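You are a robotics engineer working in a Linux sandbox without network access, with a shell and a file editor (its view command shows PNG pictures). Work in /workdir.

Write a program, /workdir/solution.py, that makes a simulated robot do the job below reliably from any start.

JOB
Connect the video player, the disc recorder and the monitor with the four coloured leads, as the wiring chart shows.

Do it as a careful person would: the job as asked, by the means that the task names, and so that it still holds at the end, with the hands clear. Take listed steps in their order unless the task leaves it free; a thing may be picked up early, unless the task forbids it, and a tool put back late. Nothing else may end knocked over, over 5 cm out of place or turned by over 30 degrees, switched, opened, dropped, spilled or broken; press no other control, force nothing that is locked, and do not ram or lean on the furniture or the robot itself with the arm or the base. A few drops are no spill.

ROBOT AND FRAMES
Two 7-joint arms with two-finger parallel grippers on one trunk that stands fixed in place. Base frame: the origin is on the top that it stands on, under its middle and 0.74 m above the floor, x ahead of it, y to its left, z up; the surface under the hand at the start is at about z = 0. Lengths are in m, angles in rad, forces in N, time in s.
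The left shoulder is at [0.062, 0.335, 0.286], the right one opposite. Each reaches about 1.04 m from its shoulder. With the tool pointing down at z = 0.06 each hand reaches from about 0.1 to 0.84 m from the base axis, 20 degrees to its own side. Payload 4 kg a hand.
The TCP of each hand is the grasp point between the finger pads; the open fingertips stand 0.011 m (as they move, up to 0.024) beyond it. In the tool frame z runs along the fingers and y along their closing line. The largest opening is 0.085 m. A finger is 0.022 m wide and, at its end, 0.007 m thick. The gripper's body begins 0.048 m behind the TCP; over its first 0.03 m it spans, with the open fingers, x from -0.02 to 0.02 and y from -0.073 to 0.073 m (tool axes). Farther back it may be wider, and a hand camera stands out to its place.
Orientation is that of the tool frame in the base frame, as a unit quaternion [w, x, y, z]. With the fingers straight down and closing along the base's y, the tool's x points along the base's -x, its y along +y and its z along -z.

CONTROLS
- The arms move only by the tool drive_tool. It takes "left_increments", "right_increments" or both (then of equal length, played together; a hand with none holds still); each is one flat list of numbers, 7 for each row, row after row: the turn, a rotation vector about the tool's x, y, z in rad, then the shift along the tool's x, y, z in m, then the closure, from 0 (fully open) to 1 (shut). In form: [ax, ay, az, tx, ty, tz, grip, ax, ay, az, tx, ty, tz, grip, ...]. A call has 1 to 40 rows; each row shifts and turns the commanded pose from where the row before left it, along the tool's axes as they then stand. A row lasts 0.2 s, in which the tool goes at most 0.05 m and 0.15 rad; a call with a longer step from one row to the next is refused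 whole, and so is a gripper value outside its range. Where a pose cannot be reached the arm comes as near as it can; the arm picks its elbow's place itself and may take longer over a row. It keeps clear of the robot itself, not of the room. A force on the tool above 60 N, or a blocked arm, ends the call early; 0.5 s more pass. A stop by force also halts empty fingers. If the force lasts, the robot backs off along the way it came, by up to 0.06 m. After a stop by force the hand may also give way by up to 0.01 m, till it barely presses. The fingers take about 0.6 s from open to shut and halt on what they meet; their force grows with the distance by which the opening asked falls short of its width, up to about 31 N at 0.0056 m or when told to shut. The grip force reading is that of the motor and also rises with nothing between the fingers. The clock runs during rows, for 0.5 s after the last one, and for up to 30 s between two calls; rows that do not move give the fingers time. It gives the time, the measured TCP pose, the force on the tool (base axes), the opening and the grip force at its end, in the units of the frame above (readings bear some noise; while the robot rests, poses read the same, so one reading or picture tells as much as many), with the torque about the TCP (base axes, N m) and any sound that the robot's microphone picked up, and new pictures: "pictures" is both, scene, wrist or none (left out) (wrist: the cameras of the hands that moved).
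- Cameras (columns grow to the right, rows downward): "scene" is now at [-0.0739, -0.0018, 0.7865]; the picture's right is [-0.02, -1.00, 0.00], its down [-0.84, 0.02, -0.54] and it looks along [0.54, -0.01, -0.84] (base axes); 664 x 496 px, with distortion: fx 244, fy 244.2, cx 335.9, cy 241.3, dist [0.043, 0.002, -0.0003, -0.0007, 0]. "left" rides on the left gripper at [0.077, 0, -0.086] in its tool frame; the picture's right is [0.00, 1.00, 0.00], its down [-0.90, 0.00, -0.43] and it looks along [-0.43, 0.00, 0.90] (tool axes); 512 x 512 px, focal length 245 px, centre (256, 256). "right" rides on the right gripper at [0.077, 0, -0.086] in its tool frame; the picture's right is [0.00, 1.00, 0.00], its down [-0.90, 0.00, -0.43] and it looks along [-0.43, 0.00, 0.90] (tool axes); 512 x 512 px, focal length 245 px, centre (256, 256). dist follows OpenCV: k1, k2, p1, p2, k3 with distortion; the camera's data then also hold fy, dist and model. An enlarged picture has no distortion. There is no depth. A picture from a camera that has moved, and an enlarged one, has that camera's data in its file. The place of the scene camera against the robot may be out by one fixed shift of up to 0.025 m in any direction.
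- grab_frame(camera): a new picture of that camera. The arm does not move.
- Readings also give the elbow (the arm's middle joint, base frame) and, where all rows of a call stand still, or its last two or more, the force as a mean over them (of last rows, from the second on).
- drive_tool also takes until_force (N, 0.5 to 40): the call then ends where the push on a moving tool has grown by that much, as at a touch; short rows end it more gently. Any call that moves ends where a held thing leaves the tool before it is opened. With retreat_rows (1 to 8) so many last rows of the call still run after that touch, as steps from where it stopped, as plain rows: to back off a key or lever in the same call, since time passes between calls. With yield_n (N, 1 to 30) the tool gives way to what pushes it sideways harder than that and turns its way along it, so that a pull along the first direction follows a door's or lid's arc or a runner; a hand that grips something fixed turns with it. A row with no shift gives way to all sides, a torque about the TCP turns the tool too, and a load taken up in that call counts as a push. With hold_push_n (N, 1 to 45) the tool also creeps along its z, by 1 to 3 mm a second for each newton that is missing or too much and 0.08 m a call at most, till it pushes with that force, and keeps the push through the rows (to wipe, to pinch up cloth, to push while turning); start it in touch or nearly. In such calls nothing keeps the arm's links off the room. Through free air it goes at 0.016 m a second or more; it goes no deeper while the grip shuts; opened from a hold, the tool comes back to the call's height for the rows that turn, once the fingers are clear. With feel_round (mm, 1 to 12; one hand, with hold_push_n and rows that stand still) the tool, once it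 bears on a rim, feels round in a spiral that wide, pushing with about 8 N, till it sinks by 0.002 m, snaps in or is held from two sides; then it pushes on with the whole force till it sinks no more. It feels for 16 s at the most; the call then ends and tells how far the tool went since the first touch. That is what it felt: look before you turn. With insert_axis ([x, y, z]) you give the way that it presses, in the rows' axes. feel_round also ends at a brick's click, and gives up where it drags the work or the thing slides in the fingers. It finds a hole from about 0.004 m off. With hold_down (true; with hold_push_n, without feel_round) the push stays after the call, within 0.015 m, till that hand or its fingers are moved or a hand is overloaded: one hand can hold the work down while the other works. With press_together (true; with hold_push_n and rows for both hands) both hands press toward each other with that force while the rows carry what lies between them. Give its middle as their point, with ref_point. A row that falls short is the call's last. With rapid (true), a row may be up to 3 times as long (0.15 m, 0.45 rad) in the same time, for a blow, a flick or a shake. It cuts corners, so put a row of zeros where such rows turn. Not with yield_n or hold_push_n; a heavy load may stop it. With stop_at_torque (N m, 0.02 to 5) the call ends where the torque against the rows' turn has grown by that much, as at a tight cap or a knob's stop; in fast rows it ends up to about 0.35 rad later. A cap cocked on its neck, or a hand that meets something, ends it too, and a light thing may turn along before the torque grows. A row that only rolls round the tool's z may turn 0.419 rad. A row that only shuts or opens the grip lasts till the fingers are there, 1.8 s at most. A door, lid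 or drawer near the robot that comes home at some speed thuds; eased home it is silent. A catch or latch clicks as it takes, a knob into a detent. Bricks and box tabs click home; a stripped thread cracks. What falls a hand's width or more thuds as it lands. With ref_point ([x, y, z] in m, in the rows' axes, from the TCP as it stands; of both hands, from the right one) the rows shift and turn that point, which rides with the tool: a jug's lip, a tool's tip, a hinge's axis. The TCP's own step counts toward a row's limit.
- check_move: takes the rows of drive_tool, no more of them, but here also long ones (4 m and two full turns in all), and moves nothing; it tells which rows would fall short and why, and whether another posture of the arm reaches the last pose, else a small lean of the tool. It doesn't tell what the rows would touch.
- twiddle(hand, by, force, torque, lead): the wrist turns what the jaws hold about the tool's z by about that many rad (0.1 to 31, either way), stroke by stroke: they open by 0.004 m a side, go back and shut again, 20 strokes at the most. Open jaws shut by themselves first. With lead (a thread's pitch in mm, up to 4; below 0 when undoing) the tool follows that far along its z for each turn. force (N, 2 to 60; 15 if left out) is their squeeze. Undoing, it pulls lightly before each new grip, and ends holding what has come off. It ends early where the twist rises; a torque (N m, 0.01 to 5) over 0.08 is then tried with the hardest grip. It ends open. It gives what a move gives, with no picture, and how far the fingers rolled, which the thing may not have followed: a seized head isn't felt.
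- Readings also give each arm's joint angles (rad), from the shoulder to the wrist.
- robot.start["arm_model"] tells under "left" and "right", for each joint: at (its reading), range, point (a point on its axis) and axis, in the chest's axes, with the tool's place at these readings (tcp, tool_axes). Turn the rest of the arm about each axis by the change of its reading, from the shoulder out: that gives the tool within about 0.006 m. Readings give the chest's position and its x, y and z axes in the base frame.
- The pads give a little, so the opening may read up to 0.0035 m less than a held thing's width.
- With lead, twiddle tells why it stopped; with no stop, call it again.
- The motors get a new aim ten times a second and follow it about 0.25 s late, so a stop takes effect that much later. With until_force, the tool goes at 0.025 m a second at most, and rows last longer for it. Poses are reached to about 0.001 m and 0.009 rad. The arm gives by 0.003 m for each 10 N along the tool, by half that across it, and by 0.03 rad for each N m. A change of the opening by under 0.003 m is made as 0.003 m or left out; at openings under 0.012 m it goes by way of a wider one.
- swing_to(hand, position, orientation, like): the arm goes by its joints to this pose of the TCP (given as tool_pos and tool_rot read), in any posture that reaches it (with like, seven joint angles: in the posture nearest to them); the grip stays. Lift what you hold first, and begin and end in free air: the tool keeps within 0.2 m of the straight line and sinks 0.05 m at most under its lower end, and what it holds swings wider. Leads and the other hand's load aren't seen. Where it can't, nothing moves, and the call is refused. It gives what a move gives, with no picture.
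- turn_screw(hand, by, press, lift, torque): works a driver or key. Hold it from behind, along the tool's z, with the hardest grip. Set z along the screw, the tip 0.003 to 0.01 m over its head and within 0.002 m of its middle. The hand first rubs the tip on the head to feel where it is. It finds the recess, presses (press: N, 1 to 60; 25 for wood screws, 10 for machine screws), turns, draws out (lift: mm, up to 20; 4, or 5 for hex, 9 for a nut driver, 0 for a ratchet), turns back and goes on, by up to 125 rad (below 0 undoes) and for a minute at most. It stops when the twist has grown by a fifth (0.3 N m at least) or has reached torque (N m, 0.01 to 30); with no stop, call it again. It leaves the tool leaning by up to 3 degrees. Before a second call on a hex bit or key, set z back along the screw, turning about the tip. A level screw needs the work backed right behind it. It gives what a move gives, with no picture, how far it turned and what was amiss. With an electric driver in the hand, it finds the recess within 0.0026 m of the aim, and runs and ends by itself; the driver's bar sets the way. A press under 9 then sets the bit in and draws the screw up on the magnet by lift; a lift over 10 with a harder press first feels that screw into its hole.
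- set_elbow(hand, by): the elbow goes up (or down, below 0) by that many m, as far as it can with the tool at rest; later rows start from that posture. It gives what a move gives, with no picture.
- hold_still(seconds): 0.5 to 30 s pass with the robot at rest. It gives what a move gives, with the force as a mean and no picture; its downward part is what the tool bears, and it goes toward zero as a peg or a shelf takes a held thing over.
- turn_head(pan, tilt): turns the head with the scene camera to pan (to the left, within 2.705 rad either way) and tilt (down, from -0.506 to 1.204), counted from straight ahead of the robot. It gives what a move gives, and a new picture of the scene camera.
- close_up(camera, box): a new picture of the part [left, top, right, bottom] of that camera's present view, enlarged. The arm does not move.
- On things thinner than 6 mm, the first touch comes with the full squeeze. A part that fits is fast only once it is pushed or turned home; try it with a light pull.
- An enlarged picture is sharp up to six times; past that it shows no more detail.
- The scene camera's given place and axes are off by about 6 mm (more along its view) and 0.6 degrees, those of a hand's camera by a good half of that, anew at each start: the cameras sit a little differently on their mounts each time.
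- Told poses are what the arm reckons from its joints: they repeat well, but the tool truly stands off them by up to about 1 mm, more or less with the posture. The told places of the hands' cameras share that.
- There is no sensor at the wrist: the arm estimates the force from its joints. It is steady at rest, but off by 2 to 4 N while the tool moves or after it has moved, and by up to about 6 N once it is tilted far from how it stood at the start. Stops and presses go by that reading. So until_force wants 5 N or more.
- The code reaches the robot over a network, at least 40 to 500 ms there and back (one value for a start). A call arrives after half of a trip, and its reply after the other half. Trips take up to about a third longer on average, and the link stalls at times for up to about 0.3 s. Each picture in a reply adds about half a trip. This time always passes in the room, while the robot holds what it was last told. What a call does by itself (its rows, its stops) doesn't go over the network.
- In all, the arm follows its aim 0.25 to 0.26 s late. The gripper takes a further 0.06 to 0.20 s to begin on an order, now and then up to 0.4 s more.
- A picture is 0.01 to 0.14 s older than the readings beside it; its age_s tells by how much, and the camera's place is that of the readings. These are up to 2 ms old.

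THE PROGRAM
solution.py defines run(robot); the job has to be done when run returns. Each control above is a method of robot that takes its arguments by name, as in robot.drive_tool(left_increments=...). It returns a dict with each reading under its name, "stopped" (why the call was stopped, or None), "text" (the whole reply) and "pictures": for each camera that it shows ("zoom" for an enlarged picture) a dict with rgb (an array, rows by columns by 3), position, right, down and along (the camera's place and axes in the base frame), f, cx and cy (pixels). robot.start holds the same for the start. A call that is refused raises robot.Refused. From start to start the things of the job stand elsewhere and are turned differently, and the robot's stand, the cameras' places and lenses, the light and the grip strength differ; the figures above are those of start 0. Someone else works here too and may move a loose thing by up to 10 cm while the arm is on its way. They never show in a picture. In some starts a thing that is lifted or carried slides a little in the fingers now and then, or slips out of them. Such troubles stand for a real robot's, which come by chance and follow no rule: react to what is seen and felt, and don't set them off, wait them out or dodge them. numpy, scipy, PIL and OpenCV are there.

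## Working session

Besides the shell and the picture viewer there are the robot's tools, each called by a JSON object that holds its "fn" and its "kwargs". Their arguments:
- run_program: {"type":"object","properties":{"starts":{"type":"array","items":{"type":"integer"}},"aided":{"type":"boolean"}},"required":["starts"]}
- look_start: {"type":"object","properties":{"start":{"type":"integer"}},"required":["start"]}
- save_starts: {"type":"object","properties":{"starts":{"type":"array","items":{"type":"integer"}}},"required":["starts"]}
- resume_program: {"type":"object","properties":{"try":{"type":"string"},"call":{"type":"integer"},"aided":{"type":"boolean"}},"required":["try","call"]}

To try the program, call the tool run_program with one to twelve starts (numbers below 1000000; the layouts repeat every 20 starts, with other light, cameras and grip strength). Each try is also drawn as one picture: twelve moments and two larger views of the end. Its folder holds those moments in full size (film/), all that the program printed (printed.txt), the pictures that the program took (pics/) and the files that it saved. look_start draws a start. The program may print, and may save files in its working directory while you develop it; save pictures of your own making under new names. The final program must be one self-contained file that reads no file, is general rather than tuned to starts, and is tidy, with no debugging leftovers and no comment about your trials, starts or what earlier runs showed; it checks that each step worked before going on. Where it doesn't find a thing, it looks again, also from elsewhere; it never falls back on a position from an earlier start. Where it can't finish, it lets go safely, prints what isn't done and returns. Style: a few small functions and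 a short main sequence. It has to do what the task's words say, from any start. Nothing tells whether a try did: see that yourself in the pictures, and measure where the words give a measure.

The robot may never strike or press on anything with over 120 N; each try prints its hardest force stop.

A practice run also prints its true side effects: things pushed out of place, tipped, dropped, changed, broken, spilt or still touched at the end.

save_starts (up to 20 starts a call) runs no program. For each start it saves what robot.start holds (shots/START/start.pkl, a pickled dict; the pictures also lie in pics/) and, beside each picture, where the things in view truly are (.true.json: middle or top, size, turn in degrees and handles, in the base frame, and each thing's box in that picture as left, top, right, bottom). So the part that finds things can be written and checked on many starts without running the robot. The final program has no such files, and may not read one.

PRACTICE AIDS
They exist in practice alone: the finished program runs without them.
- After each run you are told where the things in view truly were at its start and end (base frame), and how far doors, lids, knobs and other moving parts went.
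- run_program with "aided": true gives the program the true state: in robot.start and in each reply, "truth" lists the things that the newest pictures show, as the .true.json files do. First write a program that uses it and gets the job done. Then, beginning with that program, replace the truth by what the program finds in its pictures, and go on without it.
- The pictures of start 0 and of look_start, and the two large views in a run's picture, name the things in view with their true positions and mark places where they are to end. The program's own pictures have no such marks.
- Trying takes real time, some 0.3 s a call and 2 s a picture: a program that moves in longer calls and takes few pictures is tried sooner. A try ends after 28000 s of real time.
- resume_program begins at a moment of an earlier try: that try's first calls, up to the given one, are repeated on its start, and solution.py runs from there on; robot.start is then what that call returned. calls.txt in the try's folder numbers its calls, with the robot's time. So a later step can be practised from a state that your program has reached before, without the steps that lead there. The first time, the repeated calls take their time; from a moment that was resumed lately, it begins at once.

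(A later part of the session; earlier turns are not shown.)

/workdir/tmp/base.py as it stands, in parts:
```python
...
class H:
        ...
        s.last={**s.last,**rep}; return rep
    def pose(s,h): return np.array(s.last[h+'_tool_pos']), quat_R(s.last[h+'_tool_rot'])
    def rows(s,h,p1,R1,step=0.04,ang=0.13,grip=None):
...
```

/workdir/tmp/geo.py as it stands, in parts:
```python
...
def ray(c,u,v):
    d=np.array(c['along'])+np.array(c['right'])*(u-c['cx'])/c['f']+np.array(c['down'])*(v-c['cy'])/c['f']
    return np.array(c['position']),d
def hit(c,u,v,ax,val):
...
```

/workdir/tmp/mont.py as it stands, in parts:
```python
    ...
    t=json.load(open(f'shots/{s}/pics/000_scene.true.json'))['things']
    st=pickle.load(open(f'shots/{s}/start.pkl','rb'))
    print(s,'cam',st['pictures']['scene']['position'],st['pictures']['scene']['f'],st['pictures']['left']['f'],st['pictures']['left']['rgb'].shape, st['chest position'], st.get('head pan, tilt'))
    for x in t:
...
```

View /workdir/runs/008_start1/film.png

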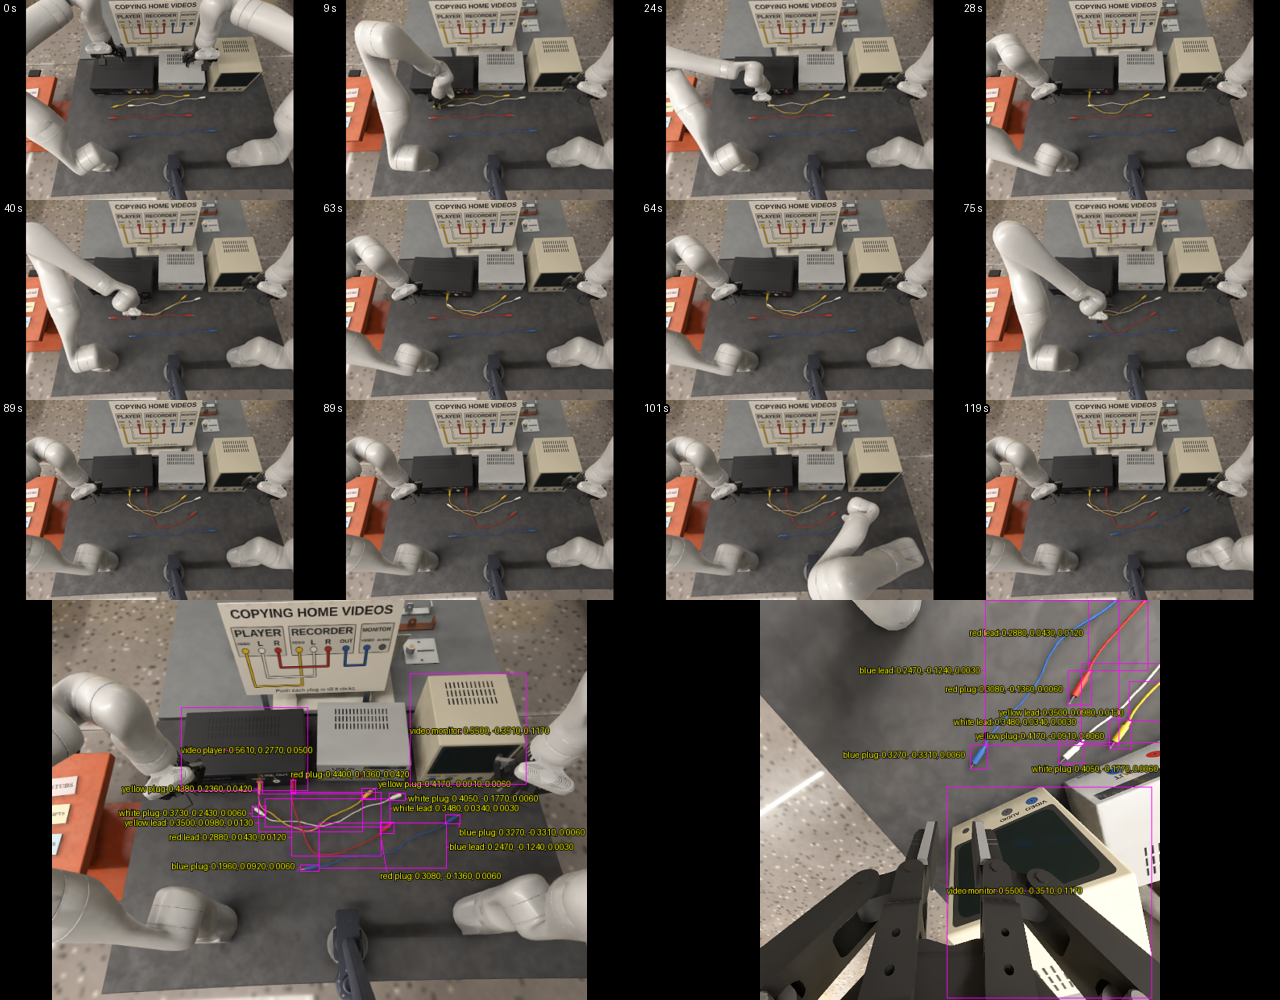

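```bash
cd /workdir; grep -v "^yellow\|^white\|^red\|^blue" runs/008*/printed.txt | cut -c1-170 | sed -n 1,42p
```

```text
left t 1.6 err mm [-0.1  0.  -0.1] deg [ 0.06 -0.22 -0.16] F [1.3, -1.0, -2.1] w 0.0851 None
right t 3.8 err mm [-0.6  0.2  0.6] deg [-0.03 -0.11 -0.09] F [0.0, 0.8, 0.0] w 0.0851 None
left t 7.1 err mm [-0.5 -0.3 -0.6] deg [ 0.09  0.   -0.11] F [2.1, 1.0, -1.1] w 0.0221 None
left t 8.6 err mm [-0.1 -0.   0.5] deg [-0.07  0.13  0.08] F [1.9, 1.1, -2.5] w 0.0221 None
left t 9.4 err mm [-1.8  0.3  0.2] deg [0.23 0.1  0.28] F [-5.8, -0.4, -0.7] w 0.0218 None
left t 11.7 err mm [0.8 0.  0.2] deg [ 0.04 -0.17  0.06] F [1.5, 2.6, -1.2] w 0.0122 None
left t 16.9 err mm [ 2.1  6.6 -0.3] deg [ -3.93   0.25 -10.39] F [1.3, 0.6, -0.3] w 0.0122 None
left t 17.9 err mm [-0.3  0.5 -0. ] deg [-0.16  0.08 -0.23] F [-0.2, -0.3, -2.4] w 0.0122 None
left t 18.7 err mm [ 0.3 -0.1 -0.1] deg [0.06 0.19 0.32] F [-1.3, 1.1, 2.4] w 0.0122 None
   PUSH 23.8 stopped in row 10 (left hand): it sank and bears again, or is held from two sides; the commanded pose is now the measured one snap [0.0139, -0.0002, 0.0008] 
left t 26.3 err mm [-0.2  0.  -0.7] deg [-0.14 -0.17 -0.11] F [-1.3, 1.1, -1.7] w 0.0218 None
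left t 28.2 err mm [1.  0.3 0.5] deg [0.13 0.39 0.34] F [1.9, -1.8, -0.5] w 0.0218 None
not seen
left t 31.2 err mm [ 0.3  0.4 -0.9] deg [ 0.08 -0.45 -0.38] F [1.1, -0.2, -0.4] w 0.0218 None
left t 32.4 err mm [ 0.4 -0.1  0.5] deg [-0.21  0.03 -0.08] F [0.8, 1.4, -1.2] w 0.0218 None
left t 33.3 err mm [ 0.1 -0.3  1.5] deg [0.38 0.04 0.48] F [-2.2, -2.1, 2.5] w 0.0218 None
left t 35.8 err mm [ 3.7  3.3 -8.1] deg [0.31 0.82 0.03] F [10.1, 5.0, -15.0] w 0.0122 None
left t 39.2 err mm [-3.1 -3.   4.6] deg [-0.33 -0.16  0.15] F [-1.1, 1.3, -1.0] w 0.0115 None
left t 40.4 err mm [-0.3  0.1 -0.1] deg [-0.05  0.08 -0.25] F [-0.1, 0.3, 0.4] w 0.0115 None
left t 41.2 err mm [-11.4  -0.2  -2.4] deg [0.22 1.92 0.4 ] F [-20.1, -1.1, -1.3] w 0.0122 None
   PUSH 58.3 None None [0.0019, -0.0013, 0.0001] [-8.26, 0.49, -1.52] [('video player', [0.541, 0.278, 0.05])]
left t 61.3 err mm [ 3.5 -1.2  0.2] deg [-0.38 -0.61 -0.07] F [0.7, 2.0, -2.3] w 0.0227 None
left t 63.2 err mm [-0.5 -0.3 -0.5] deg [0.44 0.12 0.2 ] F [0.5, 0.2, -3.6] w 0.0227 None
not seen
left t 66.0 err mm [-0.3  1.1  0.3] deg [-0.23 -0.62 -0.03] F [-1.2, -1.6, -0.6] w 0.0227 None
left t 67.2 err mm [-0.1 -0.6 -0.7] deg [0.03 0.13 0.09] F [0.5, 0.9, -1.1] w 0.0227 None
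left t 68.1 err mm [-0.   0.1  0.3] deg [-0.16  0.13 -0.04] F [1.6, -1.3, -2.3] w 0.0227 None
left t 70.2 err mm [ 0.1 -0.2  0. ] deg [0.09 0.09 0.07] F [1.7, -1.7, -1.8] w 0.0122 None
left t 73.7 err mm [ 0.5  0.6 -1. ] deg [ 0.03  0.05 -0.12] F [-1.2, 1.0, -3.0] w 0.0122 None
left t 74.7 err mm [-0.4 -0.3 -0.3] deg [-0.32  0.18 -0.17] F [-0.7, 0.6, -2.6] w 0.0122 None
left t 75.5 err mm [ 1.1 -0.1  0.2] deg [ 0.28 -0.31  0.08] F [-0.9, 0.5, -1.9] w 0.0122 None
   PUSH 84.0 stopped in row 10 (left hand): it sank and bears again, or is held from two sides; the commanded pose is now the measured one snap [0.051, -0.0128, 0.0001] [
left t 86.6 err mm [-0.5 -0.5 -0.3] deg [-0.1   0.17 -0.21] F [-0.5, 0.2, 1.0] w 0.0218 None
left t 88.7 err mm [1.1 0.5 0.5] deg [0.44 0.12 0.2 ] F [-0.8, 0.4, -2.6] w 0.0218 None
not seen
not seen
right t 92.0 err mm [-0.4 -0.4 -0.8] deg [-0.1  -0.28  0.  ] F [-1.1, 1.3, -0.5] w 0.0224 None
right t 93.2 err mm [-0.  -0.2 -0.3] deg [ 0.3  -0.21 -0.07] F [-0.9, 0.5, 0.2] w 0.0224 None
right t 94.1 err mm [ 0.7 -0.  -0.1] deg [-0.35 -0.03 -0.03] F [-0.4, 0.6, 0.3] w 0.0224 None
right t 96.4 err mm [-0.  -0.9  0.3] deg [-0.01 -0.01 -0.08] F [-0.8, 0.1, -0.6] w 0.0122 None
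right t 98.5 err mm [-89.3  32.1  -2.8] deg [ 1.720e+01 -3.000e-02  4.864e+01] F [0.1, -0.5, 0.5] w 0.0122 None
right t 99.6 err mm [-117.1   32.6   36.8] deg [17.46  0.16 47.45] F [-0.1, -0.4, 0.3] w 0.0122 None
```

```bash
cd /workdir; cat > tmp/g.py <<'E'
import cv2,pickle,numpy as np
from scipy.spatial.transform import Rotation as Rot
out=[]
for s,arm in ((17,'left'),(16,'right'),(8,'right')):
    st=pickle.load(open(f'shots/{s}/start.pkl','rb')); c=st['pictures']['scene']
    q=st[arm+'_tool_rot']; R=Rot.from_quat([q[1],q[2],q[3],q[0]]).as_matrix(); p=np.array(st[arm+'_tool_pos'])
    print(s,p,q,c.get('dist'))
    K=np.array([[c['f'],0,c['cx']],[0,c.get('fy',c['f']),c['cy']],[0,0,1]]); Rc=np.array([c['right'],c['down'],c['along']])
    a=np.arange(-0.1,0.14,0.0005); b=np.arange(-0.22,0.04,0.0005)
    A,B=np.meshgrid(a,b)
    P=np.stack([A,0*A,B],-1) if s!=8 else np.stack([0*A,A,B],-1)
    X=(P.reshape(-1,3)@R.T+p-c['position'])@Rc.T
    uv,_=cv2.projectPoints(X,np.zeros(3),np.zeros(3),K,np.array(c.get('dist',np.zeros(5)),float))
    uv=uv.reshape(*A.shape,2).astype(np.float32)
    im=cv2.remap(c['rgb'][...,::-1].copy(),uv[...,0],uv[...,1],cv2.INTER_CUBIC)
    im=(255*(im/255)**0.6).astype(np.uint8)
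    for x in np.arange(-0.1,0.14,0.02):
        i=int(round((x+0.1)/0.0005)); cv2.line(im,(i,0),(i,519),(0,255,0) if abs(x)<1e-6 else (0,120,120),1); cv2.putText(im,'%d'%round(x*1e3),(i+1,515),0,0.35,(0,0,255))
    for z in np.arange(-0.22,0.04,0.02):
        i=int(round((z+0.22)/0.0005)); cv2.line(im,(0,i),(479,i),(0,255,0) if abs(z)<1e-6 else (0,120,120),1); cv2.putText(im,'%d'%round(z*1e3),(1,i-1),0,0.35,(0,0,255))
    out.append(im)
cv2.imwrite('tmp/a.png',np.hstack(out))
E
python3 tmp/g.py
```

```text
17 [0.4683 0.3815 0.3665] [0.0, 0.001, 1.0, 0.001] [ 0.043   0.002  -0.0003 -0.0007  0.    ]
16 [ 0.408  -0.2118  0.3762] [0.001, 0.0, 1.0, 0.0] [ 0.043   0.002  -0.0003 -0.0007  0.    ]
8 [ 0.3725 -0.0524  0.358 ] [0.0, 0.001, 1.0, 0.0] [ 0.043   0.002  -0.0003 -0.0007  0.    ]
```

View /workdir/tmp/a.png

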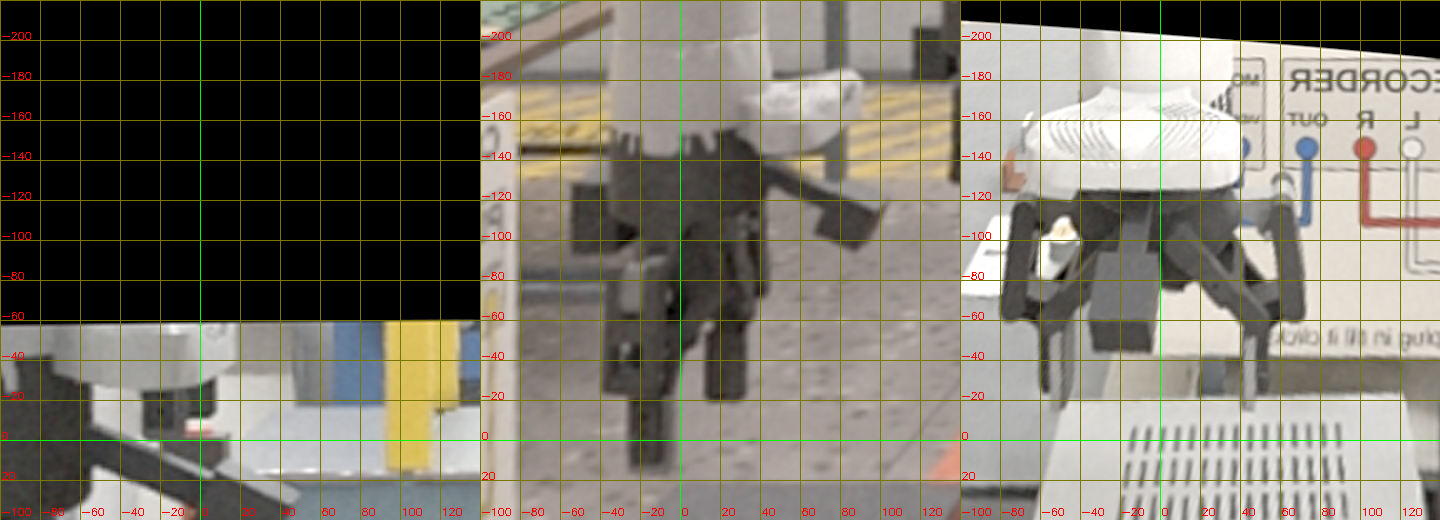

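```bash
cd /workdir; cat > tmp/kin.py <<'E'
import numpy as np, pickle, json, time
from scipy.spatial.transform import Rotation as Rot
D=np.radians
def tool_R(yaw, tilt, roll=0.0):
    return Rot.from_euler('ZXY',[yaw,roll,-tilt]).as_matrix() @ np.diag([-1.,1,-1])
class Chain:
    def __init__(s,start,name):
        m=start['arm_model'][name]; C=np.array(start['chest axes']).T; c=np.array(start['chest position'])
        s.at=np.array(m['at']); s.lo,s.hi=np.array(m['range']).T
        s.pt=np.array(m['point'])@C.T+c; s.ax=np.array(m['axis'])@C.T; s.ax/=np.linalg.norm(s.ax,axis=1)[:,None]
        s.tcp=C@m['tcp']+c; s.R=C@np.array(m['tool_axes']).T
        s.K=np.array([np.cross(np.eye(3),a) for a in s.ax]); s.K2=s.K@s.K
    def fk(s,Q):
        n=len(Q); R=np.tile(np.eye(3),(n,1,1)); t=np.zeros((n,3)); P=[];A=[]
        for i in range(7):
            d=(Q[:,i]-s.at[i])[:,None,None]
            P.append(R@s.pt[i]+t); A.append(R@s.ax[i])
            R=R@(np.eye(3)+np.sin(d)*s.K[i]+(1-np.cos(d))*s.K2[i]); t=P[-1]-R@s.pt[i]
        return R@s.tcp+t, R@s.R, np.stack(P,1), np.stack(A,1)
    def ik(s,p,R,Q,it=30):
        Q=Q.copy()
        for k in range(it):
            t,Rq,P,A=s.fk(Q)
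            e=np.concatenate([p-t,0.3*Rot.from_matrix(R@Rq.transpose(0,2,1)).as_rotvec()],1)
            J=np.concatenate([np.cross(A,t[:,None]-P),0.3*A],2)
            dq=(J@np.linalg.solve(J.transpose(0,2,1)@J+2e-4*np.eye(6),e[...,None]))[...,0]
            Q=np.clip(Q+dq/np.maximum(1,np.abs(dq).max(1)/0.5)[:,None],s.lo+0.02,s.hi-0.02)
        return Q,np.linalg.norm(e,axis=1)<1e-3
if __name__=='__main__':
    st=pickle.load(open('shots/0/start.pkl','rb'))
    ch={a:Chain(st,a) for a in ('left','right')}
    p,R,P,A=ch['left'].fk(np.array([[0.857, 0.356, 0.283, 2.396, 0.691, 0.147, 1.861],[-0.504, 1.129, -1.443, 2.416, 1.71, 1.258, 1.215]]))
    print(p.round(4),'want [0.3801, 0.17, 0.0997] [0.4122, 0.2361, 0.0614]', P[:,3].round(3))
    rng=np.random.default_rng(0)
    np.set_printoptions(linewidth=200,suppress=True,precision=2)
    for arm,s,yaw in (('left',[0.425,0.33,0.042],0),('left',[0.475,0.23,0.042],0),('right',[0.475,-0.275,0.042],1),('right',[0.32,-0.37,0.042],-6),('right',[0.46,0.0,0.042],0)):
      for roll in (-30,0,30):
        R=tool_R(D(yaw),D(20),D(roll)); p=np.array(s)-[0.03,0,0]-0.022*R[:,2]
        c=ch[arm]; t=time.time()
        Q,ok=c.ik(p,R,rng.uniform(c.lo,c.hi,(200,7)))
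        t=time.time()-t
        Q=Q[ok]; 
        if not len(Q): print(arm,s,roll,'none'); continue
        E=c.fk(Q)[2][:,3]; m=np.minimum(Q-c.lo,c.hi-Q)
        m[:,3]*=3; m=m.min(1)
        i=np.argsort(-(np.minimum(m,0.5)+E[:,2]))[:3]
        print(arm,s,roll,ok.sum(),'%.2fs'%t)
        for k in i: print('     ',Q[k],E[k],m[k].round(2))
E
python3 tmp/kin.py
```

```text
[[0.3807 0.1696 0.0999]
 [0.4119 0.2355 0.0614]] want [0.3801, 0.17, 0.0997] [0.4122, 0.2361, 0.0614] [[0.161 0.221 0.68 ]
 [0.386 0.522 0.471]]
left [0.425, 0.33, 0.042] -30 123 0.04s
      [-0.99  0.71 -0.51  2.42  1.73 -0.3   1.9 ] [0.2  0.56 0.61] 0.32
      [-1.06  0.74 -0.61  2.42  1.78 -0.23  1.85] [0.19 0.58 0.6 ] 0.33
      [-1.04  0.73 -0.58  2.42 -1.38  0.25 -1.27] [0.2  0.57 0.6 ] 0.32
left [0.425, 0.33, 0.042] 0 none
left [0.425, 0.33, 0.042] 30 122 0.03s
      [ 0.3   0.68 -0.41  2.43  1.51  0.88  1.13] [0.31 0.26 0.61] 0.31
      [ 0.43  0.65 -0.23  2.43  1.5   0.76  1.14] [0.29 0.23 0.62] 0.3
      [-2.07 -0.75 -2.39  2.42  1.33  0.13  1.42] [0.18 0.07 0.59] 0.33
left [0.475, 0.23, 0.042] -30 118 0.03s
      [-0.59  0.72 -0.53  2.4   0.94 -0.28  2.32] [0.28 0.49 0.61] 0.38
      [-0.5   0.68 -0.39  2.41  1.09 -0.36  2.16] [0.29 0.46 0.61] 0.37
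      [-0.44  0.67 -0.31  2.41  1.14 -0.41  2.1 ] [0.29 0.45 0.62] 0.36
left [0.475, 0.23, 0.042] 0 131 0.03s
      [0.42 0.5  0.1  2.36 2.14 0.08 0.66] [0.25 0.25 0.66] 0.51
      [ 0.43  0.5   0.1   2.36 -0.96 -0.08 -2.52] [0.25 0.25 0.66] 0.5
      [ 0.3   0.5  -0.06  2.36  1.87  0.15  0.94] [0.25 0.27 0.66] 0.52
left [0.475, 0.23, 0.042] 30 124 0.03s
      [ 0.76  0.7   0.02  2.11 -2.1  -0.72 -1.59] [0.26 0.15 0.61] 0.95
      [0.77 0.7  0.02 2.11 1.04 0.72 1.56] [0.26 0.15 0.61] 1.26
      [ 0.81  0.69  0.07  2.11 -2.13 -0.69 -1.56] [0.25 0.14 0.61] 0.92
right [0.475, -0.275, 0.042] -30 121 0.03s
      [0.69 0.67 0.04 2.22 1.2  0.64 1.47] [ 0.27 -0.17  0.62] 0.94
      [0.69 0.67 0.05 2.22 1.2  0.64 1.47] [ 0.26 -0.17  0.62] 0.94
      [0.73 0.67 0.1  2.22 1.18 0.61 1.5 ] [ 0.26 -0.16  0.62] 0.94
right [0.475, -0.275, 0.042] 0 101 0.03s
      [-0.21  0.56 -0.53  2.38  1.84  0.35  1.16] [ 0.27 -0.38  0.64] 0.44
      [-0.28  0.59 -0.64  2.38 -1.33 -0.41 -1.95] [ 0.28 -0.4   0.64] 0.44
      [-0.02  0.51 -0.28  2.39  1.99  0.22  0.99] [ 0.26 -0.34  0.65] 0.43
right [0.475, -0.275, 0.042] 30 118 0.03s
      [-0.71  0.71 -0.48  2.36 -1.68  0.3  -1.2 ] [ 0.26 -0.51  0.61] 0.52
      [-0.82  0.76 -0.64  2.35  1.42 -0.18  2.  ] [ 0.25 -0.54  0.59] 0.54
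      [-0.87  0.79 -0.72  2.35  1.33 -0.12  2.09] [ 0.25 -0.56  0.58] 0.54
right [0.32, -0.37, 0.042] -30 none
right [0.32, -0.37, 0.042] 0 none
right [0.32, -0.37, 0.042] 30 none
right [0.46, 0.0, 0.042] -30 89 0.03s
      [1.12 0.92 0.07 1.47 0.56 1.12 1.82] [ 0.21 -0.03  0.54] 0.93
      [ 1.07  0.92 -0.02  1.47 -2.51 -1.14 -1.37] [ 0.22 -0.04  0.54] 0.54
      [ 1.05  0.92 -0.06  1.47 -2.49 -1.16 -1.39] [ 0.23 -0.04  0.54] 0.57
right [0.46, 0.0, 0.042] 0 126 0.03s
      [0.94 0.65 0.04 1.94 0.66 0.41 1.64] [ 0.21 -0.13  0.62] 1.41
      [0.94 0.65 0.04 1.94 0.66 0.41 1.65] [ 0.21 -0.13  0.62] 1.41
      [0.95 0.65 0.06 1.94 0.64 0.4  1.67] [ 0.21 -0.13  0.62] 1.39
right [0.46, 0.0, 0.042] 30 104 0.03s
      [ 0.64  0.65  0.07  2.31  0.54 -0.47  1.89] [ 0.27 -0.18  0.62] 0.65
      [ 0.72  0.65  0.16  2.32 -2.52  0.51 -1.36] [ 0.26 -0.17  0.62] 0.53
      [ 0.73  0.65  0.19  2.32  0.64 -0.51  1.76] [ 0.25 -0.16  0.62] 0.64
```

```bash
cd /workdir; cat > tmp/rec.py <<'E'


# ---- development recorder ----
import pickle as _pk
_run = run
class _Rec:
    def __init__(s, robot):
        s._r = robot; s.start = robot.start; s.Refused = robot.Refused; s.log = []
    def __getattr__(s, name):
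        f = getattr(s._r, name)
        def g(**kw):
            try:
                rep = f(**kw)
            except s.Refused as e:
                print('   [refused]', name, str(e)[:200]); raise
            r = dict(rep); r.pop('text', None)
            r['pictures'] = {k: {**v, 'rgb': cv2.imencode('.png', v['rgb'])[1]} for k, v in (rep.get('pictures') or {}).items()}
            s.log.append((name, kw, r))
            if rep.get('stopped') or rep.get('heard'): print('   [%d %s t=%s]' % (len(s.log), name, rep.get('time_s')), rep.get('stopped'), '| heard', rep.get('heard'))
            return rep
        return g
def run(robot):
    r = _Rec(robot)
    try: _run(r)
    finally: _pk.dump((robot.start, r.log), open('log.pkl', 'wb'))
E
sed '/^if __name__/,$d' tmp/kin.py > solution.py; cat >> solution.py <<'E'
import cv2
def quat_R(q): return Rot.from_quat([q[1],q[2],q[3],q[0]]).as_matrix()
def run(robot):
    np.set_printoptions(linewidth=200,suppress=True,precision=3)
    ch={a:Chain(robot.start,a) for a in ('left','right')}
    last=dict(robot.start); rng=np.random.default_rng(0)
    T=robot.start['truth']; T=T['things'] if isinstance(T,dict) else T
    def swing(arm,p,R):
        c=ch[arm]; q0=np.array(last[arm+'_joint angles'])
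        Q,ok=c.ik(np.array(p),R,np.vstack([q0+rng.normal(0,0.5,(100,7)),rng.uniform(c.lo,c.hi,(60,7))])); Q=Q[ok]
        if not len(Q): print('no ik',p); return
        m=np.minimum(Q-c.lo,c.hi-Q); m[:,3]*=3; E=c.fk(Q)[2][:,3]
        q=Q[np.argmax(np.minimum(m.min(1),0.5)+2*E[:,2]-0.15*np.abs(Q-q0).max(1))]
        t=last['time_s']
        x=Rot.from_matrix(R).as_quat()
        rep=robot.swing_to(hand=arm,position=[float(v) for v in p],orientation=[x[3],x[0],x[1],x[2]],like=[float(v) for v in q]); last.update(rep)
        print(arm,'dt %.1f'%(rep['time_s']-t),'travel %.2f'%np.abs(q-q0).max(),'q',q,'dq',np.array(rep[arm+'_joint angles'])-q,'err',(np.array(rep[arm+'_tool_pos'])-p)*1e3)
        return rep
    def park(arm):
        sg=1 if arm=='left' else -1
        return swing(arm,[0.33,0.30*sg,0.30],tool_R(D(15*sg),D(0),D(-18*sg)))
    print(park('left')['text']); park('right')
    for arm in ch:
        robot.grab_frame(camera=arm)
    for arm,dn,off in (('left','video player',-0.15),('right','disc recorder',-0.06)):
        dev=[x for x in T if x['name']==dn][0]; sg=1 if arm=='left' else -1
        a=D(dev['yaw']+90); n=np.array([np.cos(a),np.sin(a),0]); l=np.array([-n[1],n[0],0])
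        s=np.array(dev['centre'])-0.11*n+off*l; s[2]=0.042
        for yaw,tilt,roll in ((35,25,0),(0,25,20),(-25,20,0)):
            R=tool_R(a+D(yaw*sg),D(tilt),D(roll*sg))
            cam=np.array([0.077,0,-0.086]); al=np.array([-0.43,0,0.9])
            p=s-R@(cam+0.26*al)
            swing(arm,p,R); robot.grab_frame(camera=arm)
        park(arm)
E
cat tmp/rec.py >> solution.py
```

```text
(no output)
```

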